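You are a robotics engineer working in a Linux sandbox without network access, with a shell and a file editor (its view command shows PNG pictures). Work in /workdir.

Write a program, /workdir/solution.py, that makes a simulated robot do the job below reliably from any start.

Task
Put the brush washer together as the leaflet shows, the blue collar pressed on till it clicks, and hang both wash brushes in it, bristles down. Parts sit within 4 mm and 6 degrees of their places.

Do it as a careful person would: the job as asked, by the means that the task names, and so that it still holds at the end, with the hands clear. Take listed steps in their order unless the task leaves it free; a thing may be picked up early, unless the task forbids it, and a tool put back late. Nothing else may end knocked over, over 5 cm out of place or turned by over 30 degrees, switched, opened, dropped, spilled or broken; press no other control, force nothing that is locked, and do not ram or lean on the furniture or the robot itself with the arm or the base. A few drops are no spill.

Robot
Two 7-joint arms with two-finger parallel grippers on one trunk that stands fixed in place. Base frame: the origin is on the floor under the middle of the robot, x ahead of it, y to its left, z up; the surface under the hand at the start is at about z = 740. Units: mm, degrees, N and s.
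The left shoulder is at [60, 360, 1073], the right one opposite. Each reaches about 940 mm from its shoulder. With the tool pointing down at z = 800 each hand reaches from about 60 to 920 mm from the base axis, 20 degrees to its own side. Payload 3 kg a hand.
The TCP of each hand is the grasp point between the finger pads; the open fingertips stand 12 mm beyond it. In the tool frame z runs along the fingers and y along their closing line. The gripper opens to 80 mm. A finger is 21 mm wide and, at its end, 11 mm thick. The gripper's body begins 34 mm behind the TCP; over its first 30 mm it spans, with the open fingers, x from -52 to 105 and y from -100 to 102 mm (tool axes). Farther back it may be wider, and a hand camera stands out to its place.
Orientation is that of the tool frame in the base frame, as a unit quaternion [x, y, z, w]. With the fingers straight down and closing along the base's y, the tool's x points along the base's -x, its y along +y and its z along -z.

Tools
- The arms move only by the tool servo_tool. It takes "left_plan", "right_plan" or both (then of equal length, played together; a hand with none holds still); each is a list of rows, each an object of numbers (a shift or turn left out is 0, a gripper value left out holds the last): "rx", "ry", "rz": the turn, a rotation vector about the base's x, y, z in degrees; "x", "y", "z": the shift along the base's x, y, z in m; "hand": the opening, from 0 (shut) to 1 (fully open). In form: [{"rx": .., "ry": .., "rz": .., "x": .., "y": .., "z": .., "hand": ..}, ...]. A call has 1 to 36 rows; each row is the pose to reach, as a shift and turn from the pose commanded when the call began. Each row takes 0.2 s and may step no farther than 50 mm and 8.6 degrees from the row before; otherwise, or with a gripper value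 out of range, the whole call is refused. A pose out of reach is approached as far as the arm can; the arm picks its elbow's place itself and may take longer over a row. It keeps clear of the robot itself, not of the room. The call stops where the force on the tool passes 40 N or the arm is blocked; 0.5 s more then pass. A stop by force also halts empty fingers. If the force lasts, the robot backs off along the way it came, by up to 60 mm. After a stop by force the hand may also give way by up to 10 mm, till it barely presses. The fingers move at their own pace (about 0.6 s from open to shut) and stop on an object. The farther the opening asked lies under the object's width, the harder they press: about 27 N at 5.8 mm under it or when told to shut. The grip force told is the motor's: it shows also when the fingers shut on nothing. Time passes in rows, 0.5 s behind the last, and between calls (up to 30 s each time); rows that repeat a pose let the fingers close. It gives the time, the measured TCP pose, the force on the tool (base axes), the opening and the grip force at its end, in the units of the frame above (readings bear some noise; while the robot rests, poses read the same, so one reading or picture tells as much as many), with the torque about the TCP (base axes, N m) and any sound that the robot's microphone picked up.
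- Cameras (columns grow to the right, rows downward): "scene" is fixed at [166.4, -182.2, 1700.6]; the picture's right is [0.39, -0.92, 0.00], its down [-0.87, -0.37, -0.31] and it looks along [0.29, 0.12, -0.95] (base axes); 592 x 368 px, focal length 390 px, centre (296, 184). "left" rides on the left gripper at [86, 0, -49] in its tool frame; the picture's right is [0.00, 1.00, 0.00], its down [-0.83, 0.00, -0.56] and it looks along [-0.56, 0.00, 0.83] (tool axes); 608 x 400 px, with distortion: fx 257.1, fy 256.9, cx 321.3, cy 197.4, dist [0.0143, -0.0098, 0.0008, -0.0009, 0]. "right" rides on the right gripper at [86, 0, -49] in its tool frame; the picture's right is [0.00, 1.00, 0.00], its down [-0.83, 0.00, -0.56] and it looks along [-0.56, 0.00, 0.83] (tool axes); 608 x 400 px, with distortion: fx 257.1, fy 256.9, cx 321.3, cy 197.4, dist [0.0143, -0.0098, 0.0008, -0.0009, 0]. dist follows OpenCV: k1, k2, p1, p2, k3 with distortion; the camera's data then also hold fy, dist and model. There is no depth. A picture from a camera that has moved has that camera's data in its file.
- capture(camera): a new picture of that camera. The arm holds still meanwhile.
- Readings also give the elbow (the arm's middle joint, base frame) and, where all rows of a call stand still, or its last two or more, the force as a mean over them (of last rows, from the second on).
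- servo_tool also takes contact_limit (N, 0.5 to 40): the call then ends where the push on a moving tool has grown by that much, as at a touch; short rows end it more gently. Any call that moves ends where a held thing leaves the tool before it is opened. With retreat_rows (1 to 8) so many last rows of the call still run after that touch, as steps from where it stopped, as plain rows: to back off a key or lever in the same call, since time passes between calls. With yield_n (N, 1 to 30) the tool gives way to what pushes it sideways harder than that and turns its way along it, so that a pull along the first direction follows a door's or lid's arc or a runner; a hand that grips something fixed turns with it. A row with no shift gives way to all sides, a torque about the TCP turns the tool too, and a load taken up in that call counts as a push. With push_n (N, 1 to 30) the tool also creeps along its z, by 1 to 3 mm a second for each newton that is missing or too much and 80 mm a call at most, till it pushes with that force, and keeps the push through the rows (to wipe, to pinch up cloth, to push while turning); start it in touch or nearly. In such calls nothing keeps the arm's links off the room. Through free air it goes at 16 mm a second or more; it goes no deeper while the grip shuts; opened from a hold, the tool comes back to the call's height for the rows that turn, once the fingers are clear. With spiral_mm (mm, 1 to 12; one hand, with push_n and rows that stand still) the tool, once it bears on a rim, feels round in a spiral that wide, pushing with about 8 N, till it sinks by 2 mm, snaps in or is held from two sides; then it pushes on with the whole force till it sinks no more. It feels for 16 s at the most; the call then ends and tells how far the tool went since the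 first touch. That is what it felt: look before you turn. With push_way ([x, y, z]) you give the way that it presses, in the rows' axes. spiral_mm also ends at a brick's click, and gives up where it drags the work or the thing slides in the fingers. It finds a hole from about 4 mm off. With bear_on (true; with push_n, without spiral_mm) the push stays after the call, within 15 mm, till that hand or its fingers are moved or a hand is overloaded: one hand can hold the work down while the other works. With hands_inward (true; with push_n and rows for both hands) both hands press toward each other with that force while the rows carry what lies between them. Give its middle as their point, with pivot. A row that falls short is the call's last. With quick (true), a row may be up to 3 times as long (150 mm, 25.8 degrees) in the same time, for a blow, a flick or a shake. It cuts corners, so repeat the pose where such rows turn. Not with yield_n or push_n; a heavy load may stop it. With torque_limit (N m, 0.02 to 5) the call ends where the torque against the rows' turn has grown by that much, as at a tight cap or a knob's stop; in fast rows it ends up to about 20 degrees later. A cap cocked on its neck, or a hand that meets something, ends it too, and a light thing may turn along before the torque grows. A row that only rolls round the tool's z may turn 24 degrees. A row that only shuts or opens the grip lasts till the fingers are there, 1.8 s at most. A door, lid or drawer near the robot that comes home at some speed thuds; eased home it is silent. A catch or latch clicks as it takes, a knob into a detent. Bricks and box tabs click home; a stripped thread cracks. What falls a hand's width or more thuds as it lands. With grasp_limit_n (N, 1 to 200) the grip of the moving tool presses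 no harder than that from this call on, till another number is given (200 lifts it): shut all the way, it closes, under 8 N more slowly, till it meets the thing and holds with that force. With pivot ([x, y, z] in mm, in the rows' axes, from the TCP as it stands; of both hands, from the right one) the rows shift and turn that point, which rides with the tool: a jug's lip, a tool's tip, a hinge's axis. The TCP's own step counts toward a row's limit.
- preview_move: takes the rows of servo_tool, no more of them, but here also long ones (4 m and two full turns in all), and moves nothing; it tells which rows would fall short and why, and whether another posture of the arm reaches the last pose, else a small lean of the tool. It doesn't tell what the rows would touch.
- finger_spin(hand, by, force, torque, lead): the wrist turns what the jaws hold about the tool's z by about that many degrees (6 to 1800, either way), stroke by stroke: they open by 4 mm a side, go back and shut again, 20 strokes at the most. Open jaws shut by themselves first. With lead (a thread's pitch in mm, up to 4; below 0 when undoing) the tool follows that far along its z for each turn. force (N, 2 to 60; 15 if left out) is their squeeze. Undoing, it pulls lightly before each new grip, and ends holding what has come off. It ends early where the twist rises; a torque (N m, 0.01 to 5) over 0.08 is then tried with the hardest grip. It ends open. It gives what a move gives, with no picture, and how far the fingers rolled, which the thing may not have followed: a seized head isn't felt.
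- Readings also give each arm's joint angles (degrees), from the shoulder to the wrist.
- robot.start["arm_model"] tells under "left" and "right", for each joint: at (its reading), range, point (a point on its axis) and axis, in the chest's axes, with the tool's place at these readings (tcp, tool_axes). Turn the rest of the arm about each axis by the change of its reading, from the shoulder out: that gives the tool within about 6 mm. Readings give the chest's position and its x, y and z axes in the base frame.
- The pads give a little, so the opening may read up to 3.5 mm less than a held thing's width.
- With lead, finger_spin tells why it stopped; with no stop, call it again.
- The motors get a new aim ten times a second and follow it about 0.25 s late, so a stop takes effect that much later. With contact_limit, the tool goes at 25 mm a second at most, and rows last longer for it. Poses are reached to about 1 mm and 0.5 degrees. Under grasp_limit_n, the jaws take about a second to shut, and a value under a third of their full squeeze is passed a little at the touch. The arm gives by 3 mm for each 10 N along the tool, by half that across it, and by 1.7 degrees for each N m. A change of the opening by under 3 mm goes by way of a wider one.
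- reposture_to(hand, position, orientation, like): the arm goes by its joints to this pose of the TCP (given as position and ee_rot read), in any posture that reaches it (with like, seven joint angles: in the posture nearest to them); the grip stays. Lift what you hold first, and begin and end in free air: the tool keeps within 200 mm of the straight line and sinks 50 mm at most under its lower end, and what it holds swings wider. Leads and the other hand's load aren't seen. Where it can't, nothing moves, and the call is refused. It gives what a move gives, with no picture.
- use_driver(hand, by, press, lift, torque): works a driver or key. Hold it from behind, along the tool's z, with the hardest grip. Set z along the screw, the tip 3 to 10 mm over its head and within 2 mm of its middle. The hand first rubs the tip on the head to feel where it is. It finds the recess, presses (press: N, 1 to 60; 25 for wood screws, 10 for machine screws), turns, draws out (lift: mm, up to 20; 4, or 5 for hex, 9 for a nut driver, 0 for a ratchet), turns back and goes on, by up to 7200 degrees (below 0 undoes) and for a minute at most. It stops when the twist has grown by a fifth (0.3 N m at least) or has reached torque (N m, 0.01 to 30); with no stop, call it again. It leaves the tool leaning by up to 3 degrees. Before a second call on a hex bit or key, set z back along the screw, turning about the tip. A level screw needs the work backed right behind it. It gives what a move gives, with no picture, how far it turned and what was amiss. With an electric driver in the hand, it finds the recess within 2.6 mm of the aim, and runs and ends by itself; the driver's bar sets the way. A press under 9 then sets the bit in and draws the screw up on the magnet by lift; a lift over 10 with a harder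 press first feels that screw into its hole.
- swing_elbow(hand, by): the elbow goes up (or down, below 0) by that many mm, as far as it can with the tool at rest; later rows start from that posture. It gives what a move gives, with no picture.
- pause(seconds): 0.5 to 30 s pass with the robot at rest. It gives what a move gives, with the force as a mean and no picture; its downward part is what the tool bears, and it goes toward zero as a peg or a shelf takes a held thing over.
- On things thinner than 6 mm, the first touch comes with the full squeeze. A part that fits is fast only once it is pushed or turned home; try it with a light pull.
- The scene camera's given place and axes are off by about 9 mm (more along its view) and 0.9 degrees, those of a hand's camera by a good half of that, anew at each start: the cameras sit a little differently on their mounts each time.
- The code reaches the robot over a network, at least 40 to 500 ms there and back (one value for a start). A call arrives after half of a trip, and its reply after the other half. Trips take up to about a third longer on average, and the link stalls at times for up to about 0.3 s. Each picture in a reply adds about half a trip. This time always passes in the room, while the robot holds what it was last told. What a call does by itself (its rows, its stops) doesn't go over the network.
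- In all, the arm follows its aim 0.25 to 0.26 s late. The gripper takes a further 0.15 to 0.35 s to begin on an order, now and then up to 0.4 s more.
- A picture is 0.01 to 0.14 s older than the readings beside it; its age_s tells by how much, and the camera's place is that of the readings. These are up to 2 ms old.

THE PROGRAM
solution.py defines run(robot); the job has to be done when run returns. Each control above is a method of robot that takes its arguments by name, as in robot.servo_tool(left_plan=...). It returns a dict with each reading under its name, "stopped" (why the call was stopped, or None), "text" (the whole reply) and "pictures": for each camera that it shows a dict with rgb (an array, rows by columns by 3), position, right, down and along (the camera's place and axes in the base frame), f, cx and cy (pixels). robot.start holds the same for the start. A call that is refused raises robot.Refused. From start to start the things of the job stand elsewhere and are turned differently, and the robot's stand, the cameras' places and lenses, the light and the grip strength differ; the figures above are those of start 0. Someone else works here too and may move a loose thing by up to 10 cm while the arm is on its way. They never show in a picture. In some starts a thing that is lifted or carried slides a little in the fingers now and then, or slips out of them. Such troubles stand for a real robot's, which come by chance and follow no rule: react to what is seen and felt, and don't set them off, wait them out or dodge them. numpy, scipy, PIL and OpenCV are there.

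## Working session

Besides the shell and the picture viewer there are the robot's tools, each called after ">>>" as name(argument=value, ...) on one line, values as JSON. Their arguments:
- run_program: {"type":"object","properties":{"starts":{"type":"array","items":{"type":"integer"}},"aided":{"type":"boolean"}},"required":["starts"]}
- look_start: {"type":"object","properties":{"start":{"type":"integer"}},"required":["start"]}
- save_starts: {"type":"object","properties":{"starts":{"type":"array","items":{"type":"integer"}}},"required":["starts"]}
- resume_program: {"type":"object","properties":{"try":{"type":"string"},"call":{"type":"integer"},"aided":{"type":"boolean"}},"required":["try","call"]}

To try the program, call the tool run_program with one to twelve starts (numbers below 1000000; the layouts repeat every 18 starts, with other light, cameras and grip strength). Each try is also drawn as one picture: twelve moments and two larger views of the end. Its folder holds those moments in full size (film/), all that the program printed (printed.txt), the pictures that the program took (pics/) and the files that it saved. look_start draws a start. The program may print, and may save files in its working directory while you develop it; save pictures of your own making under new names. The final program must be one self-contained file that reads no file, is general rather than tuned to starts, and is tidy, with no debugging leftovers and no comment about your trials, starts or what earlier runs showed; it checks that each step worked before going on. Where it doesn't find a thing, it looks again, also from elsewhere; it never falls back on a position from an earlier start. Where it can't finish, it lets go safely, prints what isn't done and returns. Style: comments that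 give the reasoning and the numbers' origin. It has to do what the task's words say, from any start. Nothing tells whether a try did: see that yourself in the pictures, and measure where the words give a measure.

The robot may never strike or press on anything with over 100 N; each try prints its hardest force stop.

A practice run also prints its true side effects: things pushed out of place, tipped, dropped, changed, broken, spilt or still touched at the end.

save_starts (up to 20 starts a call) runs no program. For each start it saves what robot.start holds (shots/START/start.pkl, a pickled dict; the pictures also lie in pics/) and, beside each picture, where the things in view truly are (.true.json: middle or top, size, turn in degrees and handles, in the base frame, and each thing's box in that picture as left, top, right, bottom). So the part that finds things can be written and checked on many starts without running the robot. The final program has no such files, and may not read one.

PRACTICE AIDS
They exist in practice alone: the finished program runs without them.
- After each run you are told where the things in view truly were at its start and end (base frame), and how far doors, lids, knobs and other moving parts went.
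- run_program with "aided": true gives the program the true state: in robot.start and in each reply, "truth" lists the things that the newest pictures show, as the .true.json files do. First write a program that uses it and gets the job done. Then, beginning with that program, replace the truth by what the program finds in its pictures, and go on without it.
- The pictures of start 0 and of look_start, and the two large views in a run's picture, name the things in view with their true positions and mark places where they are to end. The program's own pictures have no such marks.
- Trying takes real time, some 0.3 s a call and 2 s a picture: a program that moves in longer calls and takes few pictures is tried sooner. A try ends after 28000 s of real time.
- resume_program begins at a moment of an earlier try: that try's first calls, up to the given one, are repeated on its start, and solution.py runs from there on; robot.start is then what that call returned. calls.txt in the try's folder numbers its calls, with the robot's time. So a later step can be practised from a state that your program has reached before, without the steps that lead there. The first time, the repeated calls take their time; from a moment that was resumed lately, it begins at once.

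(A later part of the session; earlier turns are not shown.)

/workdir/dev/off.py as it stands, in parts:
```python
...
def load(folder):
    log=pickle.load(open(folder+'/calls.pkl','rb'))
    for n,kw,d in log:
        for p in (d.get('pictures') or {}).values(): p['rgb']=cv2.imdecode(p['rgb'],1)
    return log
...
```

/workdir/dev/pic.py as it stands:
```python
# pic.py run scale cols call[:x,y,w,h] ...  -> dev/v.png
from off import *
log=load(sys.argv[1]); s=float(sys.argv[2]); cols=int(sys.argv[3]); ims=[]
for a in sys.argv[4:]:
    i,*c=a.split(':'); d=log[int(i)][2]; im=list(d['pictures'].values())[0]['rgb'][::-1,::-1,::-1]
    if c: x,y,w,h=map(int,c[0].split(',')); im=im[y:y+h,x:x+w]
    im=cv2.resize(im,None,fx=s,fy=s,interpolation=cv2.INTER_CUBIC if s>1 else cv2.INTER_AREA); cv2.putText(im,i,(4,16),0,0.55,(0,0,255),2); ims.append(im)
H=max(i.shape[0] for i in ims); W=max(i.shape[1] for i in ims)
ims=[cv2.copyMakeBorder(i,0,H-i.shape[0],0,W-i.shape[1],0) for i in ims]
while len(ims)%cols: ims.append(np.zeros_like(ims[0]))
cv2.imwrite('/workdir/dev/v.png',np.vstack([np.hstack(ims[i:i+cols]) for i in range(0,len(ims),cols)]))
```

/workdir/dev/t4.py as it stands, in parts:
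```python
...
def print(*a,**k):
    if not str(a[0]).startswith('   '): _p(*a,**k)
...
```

>>> run_program(starts=[20,22,25])

```text
start 20: the program ran to its end; ended at 730 s after 268 calls; force stops 0; side effects: none; picture: runs/016_start20/film.png
truly, at the start (base frame, mm): washer pot middle [435.0, -13.0, 789.0], turned -30.0 degrees; scrub sieve middle [479.0, 200.0, 793.0], turned 123.0 degrees; square post middle [660.0, 5.0, 764.0], turned -13.0 degrees; brush hanger middle [504.0, -287.0, 759.0], turned -73.0 degrees; green wash brush middle [504.0, -199.0, 765.0], turned -89.0 degrees; yellow wash brush middle [503.0, -134.0, 765.0], turned -89.0 degrees; splash collar middle [642.0, 255.0, 761.0], turned 132.0 degrees; brush washer board middle [550.0, -2.0, 753.0], turned -89.0 degrees
truly, at the end (base frame, mm): washer pot middle [435.0, -13.0, 789.0], turned -30.0 degrees; scrub sieve middle [426.0, -8.0, 805.0], turned 90.0 degrees; square post middle [478.0, -37.0, 831.0], turned 150.0 degrees; brush hanger middle [442.0, -17.0, 886.0], turned -30.0 degrees; green wash brush middle [410.0, 2.0, 878.0], turned -40.0 degrees; yellow wash brush middle [439.0, -15.0, 879.0], turned -81.0 degrees; splash collar middle [425.0, -7.0, 832.0], turned 71.0 degrees
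t: no grip on the post leads to its place
!! setback at call 236 [('left', None, 25.8, array([ 320. ,  440.8, 1090.7])), ('right', None, 79.9, array([ 373. ,   -6.7, 1021.1]))] {'green', 'yellow', 'hanger', 'post'}
-- call 236 clock 518.5 cpu 226 ['sieve', 'collar']
   on washer post 0.59 [-0.98 -4.22  0.   -0.22  0.62 -0.  ]
   seated post [-0.98 -4.22  0.   -0.22  0.62 -0.  ] in pot [61.98  4.22 13.5 ]
post: no grip on the post leads to its place
!! setback at call 242 [('left', None, 25.8, array([ 320. ,  440.8, 1090.7])), ('right', None, 79.9, array([ 372.7,   -7.3, 1020.6]))] {'green', 'yellow', 'hanger', 'post'}
-- call 242 clock 518.5 cpu 242 ['sieve', 'collar']
   on washer post 0.61 [-0.55 -2.98 -0.05  0.87  0.31 -0.  ]
   seated post [-0.55 -2.98 -0.05  0.87  0.31 -0.  ] in pot [61.55  2.98 13.45]
post: no grip on the post leads to its place
!! setback at call 248 [('left', None, 25.8, array([ 320. ,  440.8, 1090.7])), ('right', None, 79.9, array([ 371.9,   -7.4, 1020.1]))] {'green', 'yellow', 'hanger', 'post'}
-- call 248 clock 518.5 cpu 250 ['sieve', 'collar']
   on washer post 0.58 [-1.4  -4.87 -9.21 -3.28  1.51  0.  ]
   seated post [-1.4  -4.87 -9.21 -3.28  1.51  0.  ] in pot [62.4   4.87  4.29]
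post: no grip on the post leads to its place
!! setback at call 254 [('left', None, 25.8, array([ 320. ,  440.8, 1090.7])), ('right', None, 79.9, array([ 371.6,   -6.4, 1021.2]))] {'green', 'yellow', 'hanger', 'post'}
-- call 254 clock 518.5 cpu 267 ['sieve', 'collar']
      follow right [ 55. -21. -17. 153.  -3.  39. -24.] [ 29. -20.  10. 153.  11.  40. -35.] (0.8837894494786456, 0.3047076534475698) None
   on washer post 0.60 [-0.79 -3.71 -0.01  0.05  0.58  0.  ]
   seated post [-0.79 -3.71 -0.01  0.05  0.58  0.  ] in pot [61.79  3.71 13.49]
post: no grip on the post leads to its place
!! setback at call 261 [('left', None, 25.8, array([ 320. ,  440.8, 1090.7])), ('right', None, 79.9, array([ 372.1,   -6.5, 1020.4]))] {'green', 'yellow', 'hanger', 'post'}
-- call 261 clock 518.5 cpu 281 ['sieve', 'collar']
   on washer post 0.59 [-0.91 -3.82  0.   -0.05  0.6   0.  ]
   seated post [-0.91 -3.82  0.   -0.05  0.6   0.  ] in pot [61.91  3.82 13.5 ]
post: no grip on the post leads to its place
!! setback at call 267 [('left', None, 25.8, array([ 320. ,  440.8, 1090.7])), ('right', None, 79.9, array([ 372. ,   -6.2, 1020.3]))] {'green', 'yellow', 'hanger', 'post'}
Not done: post, hanger, yellow, green, last look.
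calls 269 pictures 115 real 1155 cpu 296

start 22: the program ran to its end; ended at 594 s after 244 calls; force stops 0; side effects: none; picture: runs/016_start22/film.png
truly, at the start (base frame, mm): washer pot middle [474.0, 87.0, 789.0], turned -17.0 degrees; scrub sieve middle [440.0, 278.0, 789.0], turned -33.0 degrees; square post middle [706.0, 83.0, 764.0], turned -6.0 degrees; brush hanger middle [723.0, -56.0, 764.0], turned 138.0 degrees; green wash brush middle [538.0, -110.0, 765.0], turned -93.0 degrees; yellow wash brush middle [541.0, -45.0, 765.0], turned -93.0 degrees; splash collar middle [701.0, 303.0, 763.0], turned -156.0 degrees; brush washer board middle [596.0, 83.0, 753.0], turned -93.0 degrees
truly, at the end (base frame, mm): washer pot middle [474.0, 87.0, 789.0], turned -17.0 degrees; scrub sieve middle [462.0, 89.0, 805.0], turned -50.0 degrees; brush hanger middle [482.0, 84.0, 886.0], turned -17.0 degrees; green wash brush middle [446.0, 94.0, 878.0], turned 117.0 degrees; yellow wash brush middle [479.0, 86.0, 879.0], turned -93.0 degrees; splash collar middle [463.0, 90.0, 832.0], turned 82.0 degrees
her cost 1.4 [ 139.08 -240.89  112.38] own [ 0.93  0.36 -0.  ] [  22.6    9.9    0.7  118.2   38.1   62.4 -117.8]
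   held green score 0.75 pot 0.64 slid [-2.85 -0.32 -0.53  0.02  0.63 -0.2 ] off [  2.07  -0.27 135.51  -0.26  -0.88  -0.  ] [0.75 0.73 0.69 0.64]
-- call 217 clock 521.3 cpu 169 ['sieve', 'collar', 'post', 'hanger', 'yellow']
   held green score 0.79 pot 0.63 slid [ 0.28 -0.13  0.64  0.01  0.08 -0.03] off [ -0.2    0.38 105.75   0.3   -0.07   0.  ] [0.75 0.78 0.71 0.66]
   hover h 102.5 off [-0.21 -0.72  0.   -0.22  0.03  0.  ] F [ 0.05 -0.16 -0.24] tq [0.   0.01 0.  ] gap 12.9 {}
   lowered h 0.0 off [-0.56  0.79  0.   -0.04  0.16  0.  ] F [ 0.93 -1.01  4.33] tq [-0.03 -0.01 -0.02] gap 12.9 {'stopped in row 9 (left hand)': "the force on the tool changed by as much as was asked; the commanded pose now lies on the row's line, as far along as the tool got"}
   held green score 0.59 pot 0.62 slid [-2.22  0.1   0.47 -0.03 -0.03 -0.01] off [-0.57  0.53 -0.97 -0.05  0.19  0.  ] [0.61 0.57 0.76 0.65]
   in place green 0.74
   seated green [ 1.86 -0.95  3.49 -1.02 -1.45 -0.01] in pot [-16.55   0.26  36.14]
green: the green is not seen in its place
!! setback at call 228 [('left', None, 26.0, array([398.4,  78.7, 927.7])), ('right', None, 79.8, array([ 536.6,  -59.1, 1002.6]))] {'green'}
-- call 228 clock 548.8 cpu 175 ['sieve', 'collar', 'post', 'hanger', 'yellow']
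      follow left [ 44. -23. -19. 154.  -3.  41. -37.] [ 20. -22.   6. 154.  12.  41. -48.] (0.7672653268465147, 0.20833795425102927) None
   on washer green 0.83 [ 2.48 -3.03  0.56 -1.2  -1.35 -0.02]
   seated green [ 2.48 -3.03  0.56 -1.2  -1.35 -0.01] in pot [-14.75  -1.01  33.2 ]
-- call 236 clock 571.1 cpu 179 ['sieve', 'collar', 'post', 'hanger', 'yellow', 'green']
   in place sieve 0.67
   seated sieve [-0.35  0.09  0.22  0.87  0.12 -0.  ] in pot [-0.35  0.1  11.72]
   in place collar 0.81
   seated collar [ 0.13  0.19 -0.59 -0.33 -0.26 -0.  ] in pot [ 0.21  0.1  67.71]
   in place post 0.84
   seated post [-0.17 -0.18  0.01 -0.49  0.14  0.01] in pot [61.18 -0.17 13.51]
   in place hanger 0.82
   seated hanger [ 0.23 -0.03  0.38 -0.21 -1.36 -0.23] in pot [ 60.47   0.06 122.89]
   in place yellow 0.79
   seated yellow [-0.97  3.11  0.05  1.7   0.21 -0.  ] in pot [19.36  0.74 34.01]
   in place green 0.83
   seated green [ 1.7  -2.93  0.4  -1.13 -1.38 -0.01] in pot [-14.69  -0.78  33.26]
The brush washer is put together, with both brushes in it.
calls 245 pictures 103 real 943 cpu 185

start 25: the program ran to its end; ended at 640 s after 244 calls; force stops 0; side effects: none; picture: runs/016_start25/film.png
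truly, at the start (base frame, mm): washer pot middle [419.0, 100.0, 789.0], turned -166.0 degrees; scrub sieve middle [463.0, 384.0, 785.0], turned 133.0 degrees; square post middle [656.0, 134.0, 764.0], turned 7.0 degrees; brush hanger middle [722.0, -60.0, 753.0], turned -92.0 degrees; green wash brush middle [494.0, -65.0, 765.0], turned -91.0 degrees; yellow wash brush middle [495.0, 0.0, 765.0], turned -91.0 degrees; splash collar middle [590.0, 345.0, 763.0], turned -113.0 degrees; brush washer board middle [546.0, 130.0, 753.0], turned -91.0 degrees; brush washer leaflet middle [862.0, 228.0, 873.0], turned -90.0 degrees
truly, at the end (base frame, mm): washer pot middle [420.0, 99.0, 789.0], turned -165.0 degrees; scrub sieve middle [430.0, 101.0, 805.0], turned 57.0 degrees; square post middle [373.0, 87.0, 831.0], turned 105.0 degrees; brush hanger middle [413.0, 97.0, 886.0], turned -165.0 degrees; green wash brush middle [448.0, 106.0, 878.0], turned -60.0 degrees; yellow wash brush middle [415.0, 98.0, 879.0], turned 25.0 degrees; splash collar middle [431.0, 102.0, 832.0], turned -158.0 degrees
  12.99]
   plan green left cost 5.7 grip at [-11.   0. 126.] along [ 0.84  0.   -0.54] x [-0.54  0.   -0.84]
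   there green 0.78 moved 1.8 [-1.18  0.84  1.17  0.09  0.36 -0.  ]
   there green 0.77 moved 1.0 [-0.96 -0.09 -0.05  0.01  0.18  0.  ]
   gap 12.8 miss [-0.82 -0.88 -0.58  0.18 -0.14  0.26] [0.19 0.1  0.07]
   watcher cost 1.4 [ 196.69 -196.69  112.38] own [-0.58 -0.81 -0.  ] [  18.    22.1    7.3   99.9   30.2   73.3 -122.7]
   held green score 0.79 pot 0.53 slid [ 0.97  0.42 -0.5  -0.21 -0.65 -0.36] off [ -0.06   0.25 140.18   0.01  -0.38   0.  ] [0.79 0.76 0.68 0.71]
-- call 220 clock 580.4 cpu 240 ['sieve', 'collar', 'post', 'hanger', 'yellow']
   held green score 0.77 pot 0.53 slid [-0.16  0.11  0.22 -0.12 -0.09  0.02] off [  1.05  -0.31 106.13  -0.05   0.02   0.  ] [0.76 0.75 0.7  0.71]
   held green score 0.76 pot 0.51 slid [ 0.06  0.11  0.16 -0.08  0.01 -0.05] off [  0.63  -0.49 101.56  -0.05   0.03   0.  ] [0.76 0.72 0.73 0.73]
   hover h 101.7 off [-0.71  0.05  0.   -0.05  0.03  0.  ] F [0.37 0.09 0.09] tq [-0.02  0.    0.02] gap 12.8 {'hardest press of base, trunk or arm so far': '45 N'}
   lowered h -2.0 off [ 0.93 -0.4   0.   -0.05  0.03  0.  ] F [0.96 0.27 2.5 ] tq [ 0.01 -0.01  0.03] gap 12.8 {'hardest press of base, trunk or arm so far': '45 N'}
   held green score 0.71 pot 0.47 slid [ 0.67 -0.16  0.69  0.12  0.03  0.07] off [ 0.22 -0.62 -0.63 -0.06  0.06  0.  ] [0.65 0.69 0.64 0.7 ]
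   in place green 0.76
   seated green [ 1.89 -3.52  2.4  -1.18 -1.43 -0.01] in pot [-14.08   0.07  33.43]
-- call 234 clock 606.7 cpu 242 ['sieve', 'collar', 'post', 'hanger', 'yellow', 'green']
      follow left [-12. -24.  60. 143.  16.  51.  80.] [ 27. -13.  22. 143.  -5.  50.  97.] (2.0278198046023843, 0.3858527969282994) None
   in place sieve 0.51
   seated sieve [-1.38 -0.39 -2.96  0.51  4.84 -0.02] in pot [ 0.4  -1.38  8.54]
   in place collar 0.75
   seated collar [-0.03  0.06 -0.02 -0.05  0.22  0.  ] in pot [-0.04 -0.06 68.28]
   in place post 0.69
   seated post [-0.47 -0.12  0.01 -0.58  0.36 -0.03] in pot [61.12 -0.47 13.51]
   in place hanger 0.75
   seated hanger [ 0.17 -0.02  0.82  0.42 -1.18 -0.01] in pot [ 60.18   0.2  123.33]
   in place yellow 0.85
   seated yellow [ 3.12 -2.31  0.09 -1.04 -1.52 -0.01] in pot [19.76  0.47 34.56]
   in place green 0.82
   seated green [ 2.98 -2.29  0.36 -1.04 -1.37 -0.01] in pot [-14.35   0.49  33.78]
The brush washer is put together, with both brushes in it.
calls 245 pictures 100 real 1011 cpu 250
```

```bash
cd /workdir; grep -n "hardest" runs/016_start25/printed.txt | head -2 | cut -c1-200; grep -v "^   held\|^   hover\|^   there" runs/016_start25/printed.txt | cut -c1-190 | sed -n 1,75p; cd dev; python - <<'EOF'
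from off import *
log=load('/workdir/runs/016_start25')
for i,(n,kw,d) in enumerate(log):
    k=[k for k in d if 'hardest' in k]
    if k: print(i,n,d[k[0]]); break
EOF
```

```text
101:   hover h 102.0 off [-0.7  -0.58  0.    0.05  0.26 -0.  ] F [-0.08  0.23 -0.32] tq [-0.02 -0.02  0.02] gap 12.9 {'hardest press of base, trunk or arm so far': '40 N'}
102:   lowered h 0.2 off [ 0.37  0.87  0.    0.01  0.28 -0.  ] F [ 0.8 -0.2  2.3] tq [0.02 0.05 0.03] gap 12.9 {'hardest press of base, trunk or arm so far': '40 N', 'stopped in row 8 (left hand)': "t
-- call 0 clock 0.0 cpu 1 []
      follow right [ 62.   8. -14. 142.  45.  18. -73.] [ 35.   7.  13. 143.  37.  16. -68.] (1.6058112583717818, 0.4501162877783809) None
      follow right [ 70.  11. -11. 132. -24.  31.  79.] [ 45.  12.  14. 132. -31.  32.  84.] (0.5590786318524524, 0.47966131110333105) None
calibrated 0.67 [array([-1.56, -1.19,  0.84,  0.71,  0.18, -0.31]), array([-1.14, -4.13, -2.07,  0.26, -0.01, -0.54])] [430.66 102.22 751.28] [546.13 129.38 750.2 ]
   spot collar 0.80 (array([590.19, 345.36, 762.77]), array([0.  , 0.01, 1.  ]))
   spot hanger 0.56 (array([722.07, -60.57, 745.45]), array([-0.11, -0.  ,  0.99]))
   spot yellow 0.73 (array([478.58,  -0.34, 765.37]), array([-1.  ,  0.01,  0.  ]))
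   spot green 0.76 (array([477.57, -65.24, 765.26]), array([-1.  ,  0.01, -0.  ]))
   spot sieve 0.64 (array([461.23, 376.55, 755.28]), array([0.08, 0.25, 0.96]))
   spot post 0.62 (array([655.27, 133.16, 764.39]), array([ 0.02,  1.  , -0.  ]))
-- call 24 clock 36.1 cpu 101 []
   plan sieve left cost 1.4 grip at [ 0.  0. 77.] along [ 0.  0. -1.] x [-1.  0.  0.]
   gap 11.9 miss [ 0.45 -0.36  0.27 -0.16  0.02  0.13] [ 0.2  -0.01  0.14]
   watcher cost 2.8 [ 240.89 -139.08  112.38] own [ 0.26 -0.96 -0.  ] [  22.2   35.1    6.4   86.8   25.1   78.6 -131.7]
-- call 36 clock 110.2 cpu 110 []
   lowered h 0.6 off [ 0.59 -1.47  0.   -0.05 -0.19 -0.  ] F [-0.4  0.1 -0.1] tq [-0.03 -0.02  0.03] gap 11.9 {'stopped in row 6 (left hand)': "the force on the tool changed by as much as wa
   in place sieve 0.66
   seated sieve [-0.08 -1.65  1.11  0.02  0.27 -0.  ] in pot [ 1.65 -0.07 12.61]
-- call 50 clock 135.5 cpu 113 ['sieve']
   plan collar left cost 2.0 grip at [ 0.  0. 25.] along [ 0.  0. -1.] x [-0.77  0.64  0.  ]
   gap 56.3 miss [ 0.14  0.17  0.08  0.07 -0.07  0.18] [-0.15 -0.03  0.05]
   watcher cost 3.0 [ 196.69 -196.69  112.38] own [ 0.07 -1.   -0.  ] [  23.9   23.6    2.   106.    33.7   66.7 -127.5]
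-- call 62 clock 164.2 cpu 122 ['sieve']
      heard snap
   lowered h 0.1 off [-0.09 -0.33  0.   -0.02 -0.1  -0.  ] F [ 0.6  1.9 -0.3] tq [-0.07 -0.02  0.02] gap 56.3 {'heard': 'snap', 'stopped in row 4 (left hand)': "the force on the tool changed
   in place collar 0.75
   seated collar [-0.12  0.3   0.14  0.01  0.2  -0.  ] in pot [-0.2  -0.25 68.44]
-- call 73 clock 185.1 cpu 124 ['sieve', 'collar']
   plan post left cost 5.0 grip at [ 5.  0. 86.] along [-0.87  0.   -0.48] x [-0.48  0.    0.87]
   gap 9.1 miss [ 0.03  0.59  0.    0.36 -0.07 -0.13] [-0.04 -0.17  0.04]
      follow right [  5. -30.  92. 144. -16.  52.  62.] [ 70.   1.  27. 142. -46.  67.  85.] (2.8563630381438454, 0.08151407523146043) None
   watcher cost 2.8 [-331.37  -88.79  138.6 ] own [-0.37  0.93 -0.  ] [ 50.8   1.8  45.8 141.4 -46.2  67.2  85.3]
-- call 86 clock 215.3 cpu 139 ['sieve', 'collar']
   lowered h -1.5 off [ 0.26 -0.09  0.    0.27 -0.3  -0.22] F [-1.16  0.75  4.59] tq [ 0.03  0.01 -0.01] gap 9.1 {'stopped in row 6 (left hand)': "the force on the tool changed by as much as
   in place post 0.71
   seated post [-0.54 -0.12  0.57 -0.11  0.56  0.  ] in pot [61.12 -0.54 14.07]
-- call 103 clock 248.7 cpu 142 ['sieve', 'collar', 'post']
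   plan hanger right cost 4.1 grip at [ 0.  0. 25.] along [ 0.  0. -1.] x [0. 1. 0.]
   gap 18.3 miss [ 0.53 -0.19 -0.45  0.31  0.06  0.15] [0.16 0.3  0.12]
      follow left [  77.  -29.  -69.  140.    5.   62. -109.] [   5.  -10.   -1.  139.   32.   70. -132.] (0.8600022996914013, 0.565208213746035) None
   watcher cost 2.8 [139.08 240.89 112.38] own [-0.26  0.97 -0.  ] [   9.2   -9.8   -4.8  138.8   31.6   69.8 -131.6]
-- call 116 clock 286.7 cpu 149 ['sieve', 'collar', 'post']
   lowered h 1.1 off [-0.8   0.36 -0.   -0.09  0.05 -0.2 ] F [0.4 0.4 0.7] tq [-0.06  0.03 -0.04] gap 18.3 {'stopped in row 5 (right hand)': "the force on the tool changed by as much as was 
   pressed h 1.0 off [-1.19 -0.13 -0.01 -0.02 -0.04 -0.2 ] F [-2.3 -1.5  3. ] tq [-0.11  0.05 -0.02] gap 18.3 {'stopped in row 8 (right hand)': "the force on the tool changed by as much as w
   in place hanger 0.85
   seated hanger [ 0.04  0.12  0.46  1.94 -1.61  0.6 ] in pot [ 60.6    0.11 123.03]
-- call 131 clock 286.7 cpu 151 ['sieve', 'collar', 'post', 'hanger']
   plan yellow left cost 11.1 grip at [-7.  0. 38.] along [ 0.91  0.   -0.41] x [-0.41  0.   -0.91]
yellow: the hand touched something on its way to the yellow
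!! setback at call 135 [('left', None, 24.5, array([540.6,  -4.7, 812.9])), ('right', None, 30.2, array([ 290.9, -558.7, 1090.2]))] {'yellow'}
-- call 136 clock 340.3 cpu 169 ['sieve', 'collar', 'post', 'hanger']
      follow right [  4.  12.  48. 122. -13.  51. 110.] [ 46.   8.   5. 122.  -2.  50. 103.] (1.4849509304093598, 0.2138023832645987) None
   spot yellow 0.69 (array([479.09,  -0.2 , 764.72]), array([-1.  ,  0.01,  0.  ]))
   seated yellow [-167.82  110.21  -21.12    3.17   89.84   -3.16] in pot [-127.87  139.58   13.15]
   plan yellow left cost 11.7 grip at [-3.5  0.  38. ] along [ 1.    0.   -0.09] x [-0.09  0.   -1.  ]
   gap 6.9 miss [-1.11 -0.88 -0.03  0.14 -0.93  0.16] [-0.13  0.14 -0.06]
      follow left [ 27.   0. -27. 132.   1.  47. -50.] [  2.   0.  -1. 132.   1.  47. -50.] (1.6176487382475788, 0.16833387373538355) None
   spot yellow 0.74 (array([630.49, 277.35, 757.77]), array([-0.05, -1.  , -0.01]))
   plan yellow left cost 5.9 grip at [-11.   0. 121.] along [ 0.84  0.   -0.54] x [-0.54  0.   -0.84]
   gap 12.9 miss [-0.09 -0.46  0.12  0.18 -0.15 -0.37] [-0.01 -0.15  0.1 ]
      follow right [  52.   19.  -30.  107.   42.   76. -130.] [  19.   17.    7.  108.   32.   71. -124.] (1.9222398821657676, 0.6012942142033855) None
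   watcher cost 1.4 [ 196.69 -196.69  112.38] own [-0.57 -0.82 -0.  ] [  19.4   16.7    6.5  107.7   31.9   71.  -123.8]
-- call 176 clock 457.7 cpu 208 ['sieve', 'collar', 'post', 'hanger']
   lowered h 0.2 off [ 0.37  0.87  0.    0.01  0.28 -0.  ] F [ 0.8 -0.2  2.3] tq [0.02 0.05 0.03] gap 12.9 {'hardest press of base, trunk or arm so far': '40 N', 'stopped in row 8 (left hand
   in place yellow 0.78
   seated yellow [ 1.48 -3.85 -0.11 -1.28 -1.16 -0.01] in pot [20.55 -2.8  33.64]
-- call 193 clock 487.5 cpu 211 ['sieve', 'collar', 'post', 'hanger', 'yellow']
   plan green left cost 4.5 grip at [ -3.5   0.  121. ] along [ 0.84  0.   -0.54] x [-0.54  0.   -0.84]
      short (5.8838258486258095, 0.4136021871538936) {'the left forearm leant on something, up to 35 N': '', 'hardest press of base, trunk or arm so far': '40 N'}
green: the hand touched something on its way to the green
!! setback at call 198 [('left', None, 29.7, array([464.3, -70.5, 773.9])), ('right', None, 80.2, array([ 290.3, -559.8, 1090.9]))] {'green'}
-- call 199 clock 514.7 cpu 220 ['sieve', 'collar', 'post', 'hanger', 'yellow']
      follow right [ -6.   1.  53. 132.  -2.  48.  98.] [ 35.   1.  12. 132.  -1.  48.  98.] (1.13753011603321, 0.3902443902347009) None
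   spot green 0.75 (array([478.11, -64.98, 764.42]), array([-1.  ,  0.01,  0.  ]))
   seated green [-154.52  158.45  -19.57   -3.57   89.9     3.57] in pot [-108.32  201.01   12.99]
135 servo_tool 40 N
```

```bash
cd /workdir; grep -v "^   hover\|^   there\|follow" runs/016_start20/printed.txt | cut -c1-190 | sed -n 1,110p; cat dev/off.py
```

```text
-- call 0 clock 0.0 cpu 1 []
calibrated 0.66 [array([ 3.53,  1.54,  3.96,  0.26,  0.31, -0.2 ]), array([-1.72, -5.53, -3.98,  0.47, -0.13,  0.79])] [425.11  -6.92 751.08] [550.31  -2.31 750.19]
   spot collar 0.72 (array([642.36, 255.87, 759.61]), array([0.  , 0.19, 0.98]))
   spot hanger 0.82 (array([ 503.57, -286.15,  751.93]), array([ 0.02, -0.12,  0.99]))
   spot yellow 0.73 (array([ 486.35, -133.82,  765.34]), array([-1.  , -0.02,  0.  ]))
   spot green 0.72 (array([ 487.32, -198.84,  765.23]), array([-1.  , -0.01,  0.  ]))
   spot sieve 0.78 (array([479.02, 200.21, 762.93]), array([ 0., -0.,  1.]))
   spot post 0.60 (array([660.84,   5.14, 763.31]), array([-0.01,  1.  , -0.01]))
-- call 23 clock 36.9 cpu 72 []
   plan sieve left cost 1.5 grip at [ 0.  0. 77.] along [ 0.  0. -1.] x [-0.5   0.87  0.  ]
   gap 11.9 miss [ 0.23  0.23 -0.98  0.01  0.12  0.26] [ 0.01 -0.09 -0.18]
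   watcher cost 2.8 [ 196.69 -196.69  112.38] own [ 0.01 -1.   -0.  ] [  15.4   17.     0.3  115.    31.1   69.1 -136. ]
   held sieve score 0.67 pot 0.69 slid [ 0.62  0.41  0.17  0.27 -0.33 -0.01] off [ -0.94  -1.87 104.98  -0.61   0.15   0.  ] [0.73 0.63 0.74 0.65]
-- call 34 clock 106.9 cpu 83 []
   held sieve score 0.72 pot 0.68 slid [ 0.09  0.21 -0.5  -0.06 -0.06 -0.  ] off [ 0.96  0.19 72.58 -0.35 -0.25 -0.  ] [0.74 0.69 0.7  0.7 ]
   held sieve score 0.71 pot 0.69 slid [-0.48  0.15  0.03  0.15  0.07  0.  ] off [-0.52  0.28 67.05  0.17  0.13 -0.  ] [0.72 0.71 0.71 0.68]
   lowered h 1.0 off [ 1.08 -0.3   0.    0.17  0.13 -0.  ] F [0.1 0.1 0.1] tq [ 0.01 -0.02 -0.01] gap 11.9 {'stopped in row 6 (left hand)': "the force on the tool changed by as much as was a
   held sieve score 0.60 pot 0.66 slid [ 0.4  -0.18  0.29  0.24  0.23  0.  ] off [ 0.38  0.03  0.66  0.25  0.45 -0.  ] [0.64 0.14 0.64 0.69]
   in place sieve 0.68
   seated sieve [ 0.65  0.23  1.    0.34  0.21 -0.  ] in pot [ 0.65  0.23 12.5 ]
-- call 48 clock 134.9 cpu 89 ['sieve']
   plan collar left cost 2.1 grip at [ 0.  0. 25.] along [ 0.  0. -1.] x [-0.77  0.64  0.  ]
   gap 57.2 miss [-0.23  0.02 -0.1  -0.23  0.02 -0.02] [0.11 0.15 0.06]
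   watcher cost 2.3 [ 196.69 -196.69  112.38] own [-0.17 -0.99 -0.  ] [  15.9   17.4   -0.4  114.8   31.7   69.5 -136.5]
   held collar score 0.77 pot 0.70 slid [-0.48  0.57  0.54 -0.28 -0.02  0.02] off [ 0.81  0.6  47.88  0.15 -0.15  0.  ] [0.75 0.78 0.73 0.66]
-- call 59 clock 162.7 cpu 98 ['sieve']
   held collar score 0.76 pot 0.68 slid [ 0.58 -0.04 -0.37  0.09  0.17  0.01] off [-0.35  0.65 15.24  0.18  0.04 -0.  ] [0.77 0.78 0.66 0.67]
      heard snap
   lowered h 0.4 off [-0.48  0.03  0.    0.18  0.04 -0.  ] F [ 0.5 -0.3  0. ] tq [-0.02  0.05 -0.01] gap 57.2 {'heard': 'snap', 'stopped in row 4 (left hand)': "the force on the tool changed
   held collar score 0.76 pot 0.66 slid [-0.17  0.24  0.09 -0.03 -0.2   0.02] off [-0.01 -0.05  0.36  0.08 -0.13  0.  ] [0.79 0.74 0.61 0.68]
   in place collar 0.70
   seated collar [-0.36  0.59  0.4   0.33 -0.18  0.  ] in pot [-0.02  0.69 68.7 ]
-- call 70 clock 183.0 cpu 100 ['sieve', 'collar']
   plan post right cost 4.8 grip at [-5.  0. 86.] along [ 0.84  0.   -0.54] x [-0.54  0.   -0.84]
   gap 9.3 miss [ 0.49  0.46  0.9   0.16  0.67 -0.02] [0.66 0.44 2.87]
   watcher cost 1.5 [ 71.99 268.68 112.38] own [-0.87  0.5  -0.  ] [  13.4    9.7    4.5  132.6   47.8   47.2 -123.3]
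   held post score 0.76 pot 0.67 slid [ 1.5  -0.33 -1.5  -0.05  0.61  0.05] off [-3.08  0.04 73.88  0.35  0.69 -0.29] [0.8  0.7  0.62 0.66]
-- call 84 clock 228.1 cpu 110 ['sieve', 'collar']
   held post score 0.77 pot 0.64 slid [ 0.75 -0.4   0.53  0.01  0.06  0.01] off [-0.56  0.   39.39 -0.43  0.12 -0.18] [0.79 0.7  0.58 0.63]
   lowered h 32.2 off [-0.12 -0.16  0.    0.27 -0.01  0.33] F [ 1.1 -0.2 -1.3] tq [-0.02 -0.02  0.  ] gap 9.3 {'stopped in row 2 (right hand)': "the force on the tool changed by as much as w
   held post score 0.78 pot 0.62 slid [-1.02  0.09 -0.43 -0.03 -0.06  0.07] off [ 1.2   0.25 41.8  -0.08 -0.4  -0.2 ] [0.82 0.7  0.57 0.6 ]
   held post score 0.79 pot 0.62 slid [-1.21  0.1  -0.75  0.01  0.11  0.  ] off [-1.34  0.82 38.68  0.09  0.45 -0.19] [0.81 0.75 0.57 0.6 ]
   held post score 0.74 pot 0.62 slid [-0.01 -0.18 -0.17  0.02 -0.05  0.  ] off [ 0.34 -0.87 37.62 -0.12 -0.29  0.35] [0.81 0.65 0.58 0.61]
   lowered h 2.4 off [-0.13 -0.16  0.    0.24  0.02 -0.21] F [ 0.5 -0.1  0.5] tq [0.02 0.   0.  ] gap 9.3 {'stopped in row 5 (right hand)': "the force on the tool changed by as much as was a
   pressed h 2.4 off [ 0.02 -0.17  0.    0.45 -0.19 -0.  ] F [-0.8  0.4  0.5] tq [-0.02 -0.03 -0.01] gap 9.3 {'stopped in row 5 (right hand)': "the force on the tool changed by as much as wa
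   held post score 0.56 pot 0.65 slid [ 0.27  0.3  -0.56  0.06  0.05 -0.08] off [-0.2   0.02  2.49  0.35 -0.14 -0.22] [0.58 0.49 0.66 0.63]
   in place post 0.80
   seated post [-0.19  0.1  -1.3   0.09  0.34 -0.01] in pot [61.19 -0.1  12.2 ]
-- call 107 clock 228.1 cpu 116 ['sieve', 'collar', 'post']
   plan hanger right cost 1.8 grip at [ 0.  0. 25.] along [ 0.  0. -1.] x [ 1. -0.  0.]
   gap 18.3 miss [ 0.59 -0.08  0.09  0.98  0.03 -0.1 ] [0.14 0.05 0.12]
   watcher cost 3.3 [-71.99 268.68 112.38] own [-0.87  0.49 -0.  ] [ 12.8  -7.7   1.  142.3  53.5  61.4 -68.5]
   held hanger score 0.69 pot 0.72 slid [ 0.23 -0.48  0.06  0.57  0.35 -0.02] off [ 1.61  0.99 61.61  0.49 -0.29  0.49] [0.77 0.82 0.79 0.72]
-- call 118 clock 284.4 cpu 123 ['sieve', 'collar', 'post']
   held hanger score 0.74 pot 0.72 slid [-0.02  0.15 -0.55  0.2   0.06  0.09] off [-0.38 -0.12 29.28  0.15 -0.33  0.03] [0.76 0.87 0.79 0.72]
   lowered h 2.1 off [ 0.19  0.23 -0.   -0.08  0.09  0.04] F [ 0.3 -0.6  0.6] tq [0.   0.01 0.  ] gap 18.3 {'stopped in row 5 (right hand)': "the force on the tool changed by as much as was 
   pressed h 2.0 off [ 0.24  0.7  -0.    0.17  0.04  0.04] F [0.7 0.1 1.3] tq [ 0.03 -0.02 -0.01] gap 18.3 {'stopped in row 8 (right hand)': "the force on the tool changed by as much as was 
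   held hanger score 0.65 pot 0.69 slid [ 0.07 -0.12 -0.15  0.36  0.05  0.03] off [0.37 0.31 2.13 0.89 0.09 0.05] [0.77 0.84 0.77 0.6 ]
   in place hanger 0.77
   seated hanger [-1.62 -0.77  1.08  0.25 -1.13 -0.03] in pot [ 59.73  -0.31 122.81]
-- call 130 clock 284.4 cpu 125 ['sieve', 'collar', 'post', 'hanger']
   plan yellow right cost 12.0 grip at [-3.5  0.  38. ] along [ 1.    0.   -0.09] x [-0.09  0.   -1.  ]
   gap 7.1 miss [ 0.59 -0.02  0.35 -0.21 -0.38  0.2 ] [ 0.04 -0.11  0.24]
   spot yellow 0.74 (array([609.89, 149.56, 757.29]), array([ 0.07,  1.  , -0.  ]))
   plan yellow left cost 6.2 grip at [-11.   0. 121.] along [ 0.84 -0.   -0.54] x [ 0.54 -0.    0.84]
yellow: the yellow is not where it was
!! setback at call 153 [('left', None, 30.2, array([610.8, 161.4, 769.2])), ('right', None, 19.7, array([ 290.1, -559.2, 1090.7]))] {'yellow'}
-- call 154 clock 381.7 cpu 153 ['sieve', 'collar', 'post', 'hanger']
   spot yellow 0.74 (array([610.2 , 149.66, 756.99]), array([ 0.07,  1.  , -0.  ]))
   seated yellow [ -52.82  164.36  -28.16 -125.16    4.79  124.91] in pot [130.71 128.32   6.19]
   plan yellow left cost 6.3 grip at [-11.   0. 121.] along [ 0.84  0.   -0.54] x [-0.54  0.   -0.84]
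   gap 12.5 miss [-0.17  0.44  1.07  0.2  -0.04  0.13] [ 0.05 -0.02 -0.06]
   watcher cost 1.6 [ 139.08 -240.89  112.38] own [-0.65 -0.76 -0.  ] [  17.2    3.8   -5.5  125.1   35.6   67.5 -127. ]
   held yellow score 0.72 pot 0.72 slid [ 0.48  0.26 -0.06 -0.16 -0.49 -0.15] off [ -0.04   0.03 138.46   0.13  -0.46   0.  ] [0.7  0.73 0.   0.81]
-- call 174 clock 426.1 cpu 168 ['sieve', 'collar', 'post', 'hanger']
   held yellow score 0.71 pot 0.72 slid [ 0.73  0.01  0.2  -0.02  0.06  0.02] off [  0.72   0.12 106.04  -0.19  -0.06  -0.  ] [0.71 0.72 0.18 0.8 ]
   lowered h -0.7 off [-0.2   0.41  0.    0.2   0.15 -0.  ] F [0.3 0.4 2.4] tq [-0.02  0.03  0.  ] gap 12.5 {'stopped in row 8 (left hand)': "the force on the tool changed by as much as was 
   held yellow score 0.70 pot 0.66 slid [-0.03 -0.29 -0.58  0.03 -0.23  0.36] off [-0.02  0.57  0.41  0.47 -0.09  0.  ] [0.67 0.68 0.78 0.72]
   in place yellow 0.79
   seated yellow [-0.4   3.74  1.19  1.66  0.04 -0.  ] in pot [19.11 -0.44 34.63]
-- call 185 clock 452.3 cpu 170 ['sieve', 'collar', 'post', 'hanger', 'yellow']
   plan green left cost 6.0 grip at [ -3.5   0.  121. ] along [ 0.84  0.   -0.54] x [-0.54  0.   -0.84]
   gap 13.0 miss [-0.1  -0.38 -0.47 -0.05  0.02  0.14] [0.03 0.1  0.05]
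   watcher cost 2.3 [ 200.74 -115.9    93.65] own [ 0.33 -0.94 -0.  ] [  17.8   17.4    6.6  108.7   25.4   76.3 -136.7]
   held green score 0.73 pot 0.75 slid [ 0.36  0.39 -1.16 -0.38 -0.29  0.37] off [  1.47   1.25 137.13   0.48  -0.32   0.  ] [0.74 0.76 0.62 0.65]
-- call 197 clock 488.9 cpu 184 ['sieve', 'collar', 'post', 'hanger', 'yellow']
   held green score 0.75 pot 0.74 slid [-0.36  0.34  0.31 -0.04  0.28 -0.07] off [ -0.63  -0.03 106.34   0.09   0.03  -0.  ] [0.75 0.67 0.68 0.67]
   lowered h -1.4 off [ 0.71  0.13  0.    0.09  0.03 -0.  ] F [-0.74  0.15  1.52] tq [ 0.02 -0.01 -0.01] gap 13.0 {'stopped in row 9 (left hand)': "the force on the tool changed by as much a
   held green score 0.65 pot 0.73 slid [ 0.3  -0.27 -0.03  0.03 -1.65  0.08] off [ 3.87  0.34  0.18  0.13 -1.63  0.  ] [0.66 0.   0.74 0.63]
   in place green 0.77
   seated green [ 0.52  2.9   0.44  1.3  -0.08  0.  ] in pot [-14.61   1.33  33.21]
-- call 208 clock 513.0 cpu 186 ['sieve', 'collar', 'post', 'hanger', 'yellow', 'green']
   in place sieve 0.53
   seated sieve [ 1.06 -1.14  1.28 -0.75 -0.03 -0.  ] in pot [ 1.06 -1.15 12.78]
   in place collar 0.73
   seated collar [ 0.07 -0.06 -0.28 -0.38  0.    0.  ] in pot [ 0.03 -0.08 68.02]
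   in place post 0.48
   seated post [-2.68 -3.82  3.61 -3.54  3.24  0.  ] in pot [63.68  3.82 17.11]
   in place hanger 0.71
   seated hanger [ 2.42  2.75 -2.87 -2.58  1.4   0.29] in pot [ 60.09   0.01 123.17]
   in place yellow 0.76
   seated yellow [-0.57  3.37  0.2   1.85  0.23 -0.  ] in pot [19.18 -0.35 34.44]
   in place green 0.76
   seated green [ 1.55  2.61  0.61  1.14 -1.38  0.01] in pot [-15.35   0.46  33.75]
last look: not seen in place: post, hanger
!! setback at call 217 [('left', None, 25.8, array([ 320. ,  440.8, 1090.7])), ('right', None, 79.9, array([ 371.8,   -5.5, 1019.9]))] {'green', 'yellow', 'hanger', 'post'}
-- call 217 clock 518.5 cpu 194 ['sieve', 'collar']
   on washer post 0.61 [-0.74 -3.67 -0.07 -0.1   0.57  0.  ]
   seated post [-0.74 -3.67 -0.07 -0.1   0.57  0.  ] in pot [61.74  3.67 13.43]
post: no grip on the post leads to its place
import pickle,sys,time,glob,json
for f in sorted(glob.glob('/workdir/src/*.py')): exec(compile(open(f).read(),f,'exec'))
np.set_printoptions(suppress=True,linewidth=170,precision=2)
def draw(views,things,out='/workdir/dev/v.png',zoom=2,cols=3,crop=True,mask=False,maxw=1500):
    ims=[]
    for v in views:
        im=v.rgb[:,:,::-1].copy()
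        if mask: im[v.open==0]//=2
        im=cv2.resize(im,None,fx=zoom,fy=zoom,interpolation=cv2.INTER_CUBIC); al=[]
        for t in things:
            _,p,n=v.outline(t,things); al.append(p)
            for u in p: cv2.circle(im,tuple(int(round(a)) for a in (u+0.5)*zoom-0.5),1 if zoom>1.5 else 0,(0,255,0) if t.name!='green' else (255,0,255),-1)
        al=np.vstack(al) if al else []
        if crop and len(al):
            lo=np.maximum(al.min(0)*zoom-25,0).astype(int); hi=(al.max(0)*zoom+25).astype(int); im=im[lo[1]:hi[1],lo[0]:hi[0]]
        ims.append(im[::-1,::-1])
    H=max(i.shape[0] for i in ims); W=max(i.shape[1] for i in ims)
    ims=[cv2.copyMakeBorder(i,0,H-i.shape[0],0,W-i.shape[1],0) for i in ims]
    while len(ims)%cols: ims.append(np.zeros_like(ims[0]))
    im=np.vstack([np.hstack(ims[i:i+cols]) for i in range(0,len(ims),cols)]); s=min(1,maxw/max(im.shape))
    cv2.imwrite(out,cv2.resize(im,None,fx=s,fy=s,interpolation=cv2.INTER_AREA))
def load(folder):
    log=pickle.load(open(folder+'/calls.pkl','rb'))
    for n,kw,d in log:
        for p in (d.get('pictures') or {}).values(): p['rgb']=cv2.imdecode(p['rgb'],1)
    return log
def views_of(log):
    M={h:Unknown(np.eye(4),(5,5,5,.7,.7,.7)) for h in('left','right')}; V=[]; truth={}
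    for n,kw,d in log:
        for t in d.get('truth') or []: truth.setdefault(t['name'],t)
        if 'left_position' in d: st=d
        if n=='capture':
            h=kw['camera']; V.append(View(d['pictures'][h],h,M[h],{k:pose(Rotation.from_quat(st[k+'_ee_rot']).as_matrix(),st[k+'_position']) for k in M},{k:st[k+'_finger_gap'] for k in M}))
    return V,M,truth
NAMES=dict(pot='washer pot',sieve='scrub sieve',post='square post',hanger='brush hanger',green='green wash brush',yellow='yellow wash brush',collar='splash collar',board='brush washer board',leaflet='brush washer leaflet')
def tell(t,truth,sc=0):
    k=truth.get(NAMES[t.name]) if t else None
    if t is None: print('   none'); return
    m=t.middle
    print('  %-8s score %.2f at %s yaw %.0f tilt %.1f'%(t.name,sc,m.round(1),bearing(t.T[:3,0]),angle(t.T[:3,2],Z)), '' if not k else '| off %s truth yaw %s tilt %s'%((m-k['centre']).round(1),k['yaw'],k.get('tilt')))
_extra=lambda a:''
```

```bash
cd /workdir/dev; export OMP_NUM_THREADS=1; python - <<'EOF'
from off import *
log=load('/workdir/runs/016_start25')
for i in (133,134,135,136,195,196,197,198,199):
    n,kw,d=log[i]
    print(i,n,d.get('clock'),d.get('left_position'),d.get('left_ee_rot'),d.get('left_joint angles'),d.get('left_elbow'),d.get('left_force'),(d.get('stopped') or '')[:200],[ (k,d[k]) for k in d if 'leant' in k or 'hardest' in k])
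print(log[135][2]['text'][:1500])
EOF
ls /workdir/runs/016_start25/film; python pic.py /workdir/runs/016_start20 0.8 3 212 214 216; grep -n "" /workdir/runs/016_start20/calls.txt | sed -n 208,219p | cut -c1-120
```

```text
133 servo_tool 331.1 [500.0, 0.3, 886.1] [0.978, -0.008, 0.206, 0.002] [29.2, 16.5, 8.8, 131.4, -53.4, 20.4, -95.0] [202.3, 269.2, 1354.2] [-0.6, -0.5, -1.1]  []
134 capture None None None None None None  []
135 servo_tool 337.0 [540.6, -4.7, 812.9] [0.977, -0.007, 0.215, 0.007] [31.8, 30.7, 2.5, 121.2, -65.2, 15.3, -85.3] [253.9, 230.7, 1300.3] [1.1, 0.0, -0.5] stopped in row 6 (left hand): the arm was blocked (forearm on something outside); the commanded pose is now the measured one [('the left forearm leant on something, up to 42 N', ''), ('hardest press of base, trunk or arm so far', '40 N')]
136 servo_tool 340.3 [516.7, -3.7, 862.1] [0.977, -0.007, 0.215, 0.007] [30.0, 21.7, 6.5, 127.6, -59.4, 18.3, -90.1] [222.1, 253.2, 1337.7] [-0.3, -0.3, -0.1]  [('hardest press of base, trunk or arm so far', '40 N')]
195 servo_tool 507.2 [437.6, -67.1, 810.0] [0.959, -0.01, 0.284, 0.001] [47.8, 27.6, 1.2, 125.2, -82.2, 24.7, -56.1] [208.5, 196.4, 1316.0] [0.7, 1.0, 0.3]  [('hardest press of base, trunk or arm so far', '40 N')]
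196 capture None None None None None None  []
197 servo_tool 510.5 [465.9, -69.1, 773.6] [0.957, -0.006, 0.289, 0.001] [47.2, 35.1, -0.5, 118.8, -86.8, 23.2, -52.6] [229.0, 179.1, 1285.3] [-0.8, 0.4, 0.8]  [('the left forearm leant on something, up to 35 N', ''), ('hardest press of base, trunk or arm so far', '40 N')]
198 servo_tool 511.5 [464.3, -70.5, 773.9] [0.957, -0.008, 0.29, 0.005] [47.4, 35.0, -0.5, 118.9, -87.4, 23.0, -51.9] [230.9, 173.4, 1286.1] [0.2, 0.5, 0.4] stopped in row 2 (left hand): the arm was blocked (forearm on something outside); the commanded pose is now the measured one [('the left forearm leant on something, up to 46 N', ''), ('hardest press of base, trunk or arm so far', '45 N')]
199 servo_tool 514.7 [436.0, -68.4, 819.2] [0.957, -0.007, 0.29, 0.004] [47.8, 26.3, 1.6, 125.9, -82.3, 25.3, -55.7] [202.1, 200.2, 1319.0] [0.3, -1.5, -0.2]  [('the left forearm leant on something, up to 15 N', ''), ('hardest press of base, trunk or arm so far', '45 N')]
clock: 337.0
left_position: [540.6, -4.7, 812.9]
left_ee_rot: [0.977, -0.007, 0.215, 0.007]
left_force: [1.1, 0.0, -0.5]
left_torque: [0.02, -0.01, 0.03]
left_finger_gap: 24.5
left_grasp_force: 0.1
left_joint angles: [31.8, 30.7, 2.5, 121.2, -65.2, 15.3, -85.3]
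left_elbow: [253.9, 230.7, 1300.3]
right_position: [291.0, -559.0, 1089.9]
right_ee_rot: [-0.001, 1.0, -0.003, 0.0]
right_force: [-0.3, 0.1, 1.0]
right_torque: [-0.01, 0.05, 0.0]
right_finger_gap: 30.2
right_grasp_force: 0.0
right_joint angles: [-25.6, -47.8, -13.1, 156.3, -10.5, 70.9, -31.1]
right_elbow: [-112.2, -300.5, 1344.3]
left joints allow a turn about the tool's z of: [130.0, -300.0]
the left forearm leant on something, up to 42 N
chest position: [0.1, 0.0, 1073.0]
chest axes: [[1.0, 0.0, -0.0001], [0.0, 1.0, 0.0], [0.0001, 0.0, 1.0]]
hardest press of base, trunk or arm so far: 40 N
stops so far: 1
stopped in row 6 (left hand): the arm was blocked (forearm on something outside); the commanded pose is now the measured one
00_0s.png
01_24s.png
02_54s.png
03_106s.png
04_136s.png
05_176s.png
06_210s.png
07_273s.png
08_346s.png
09_442s.png
10_562s.png
11_640s.png
208:208 513.3 s capture
209:209 518.5 s servo_tool
210:210 524.4 s servo_tool
211:211 530.0 s servo_tool
212:212 532.3 s reposture_to
213:213 532.4 s capture
214:214 537.0 s servo_tool
215:215 537.1 s capture
216:216 540.8 s servo_tool
217:217 540.9 s capture
218:218 548.5 s servo_tool
219:219 548.7 s captureTraceback (most recent call last):
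  File "/workdir/dev/pic.py", line 5, in <module>
    i,*c=a.split(':'); d=log[int(i)][2]; im=list(d['pictures'].values())[0]['rgb'][::-1,::-1,::-1]
                                            ~~~~~~~~~~~~~~~~~~~~~~~~~~~~^^^
IndexError: list index out of range
```

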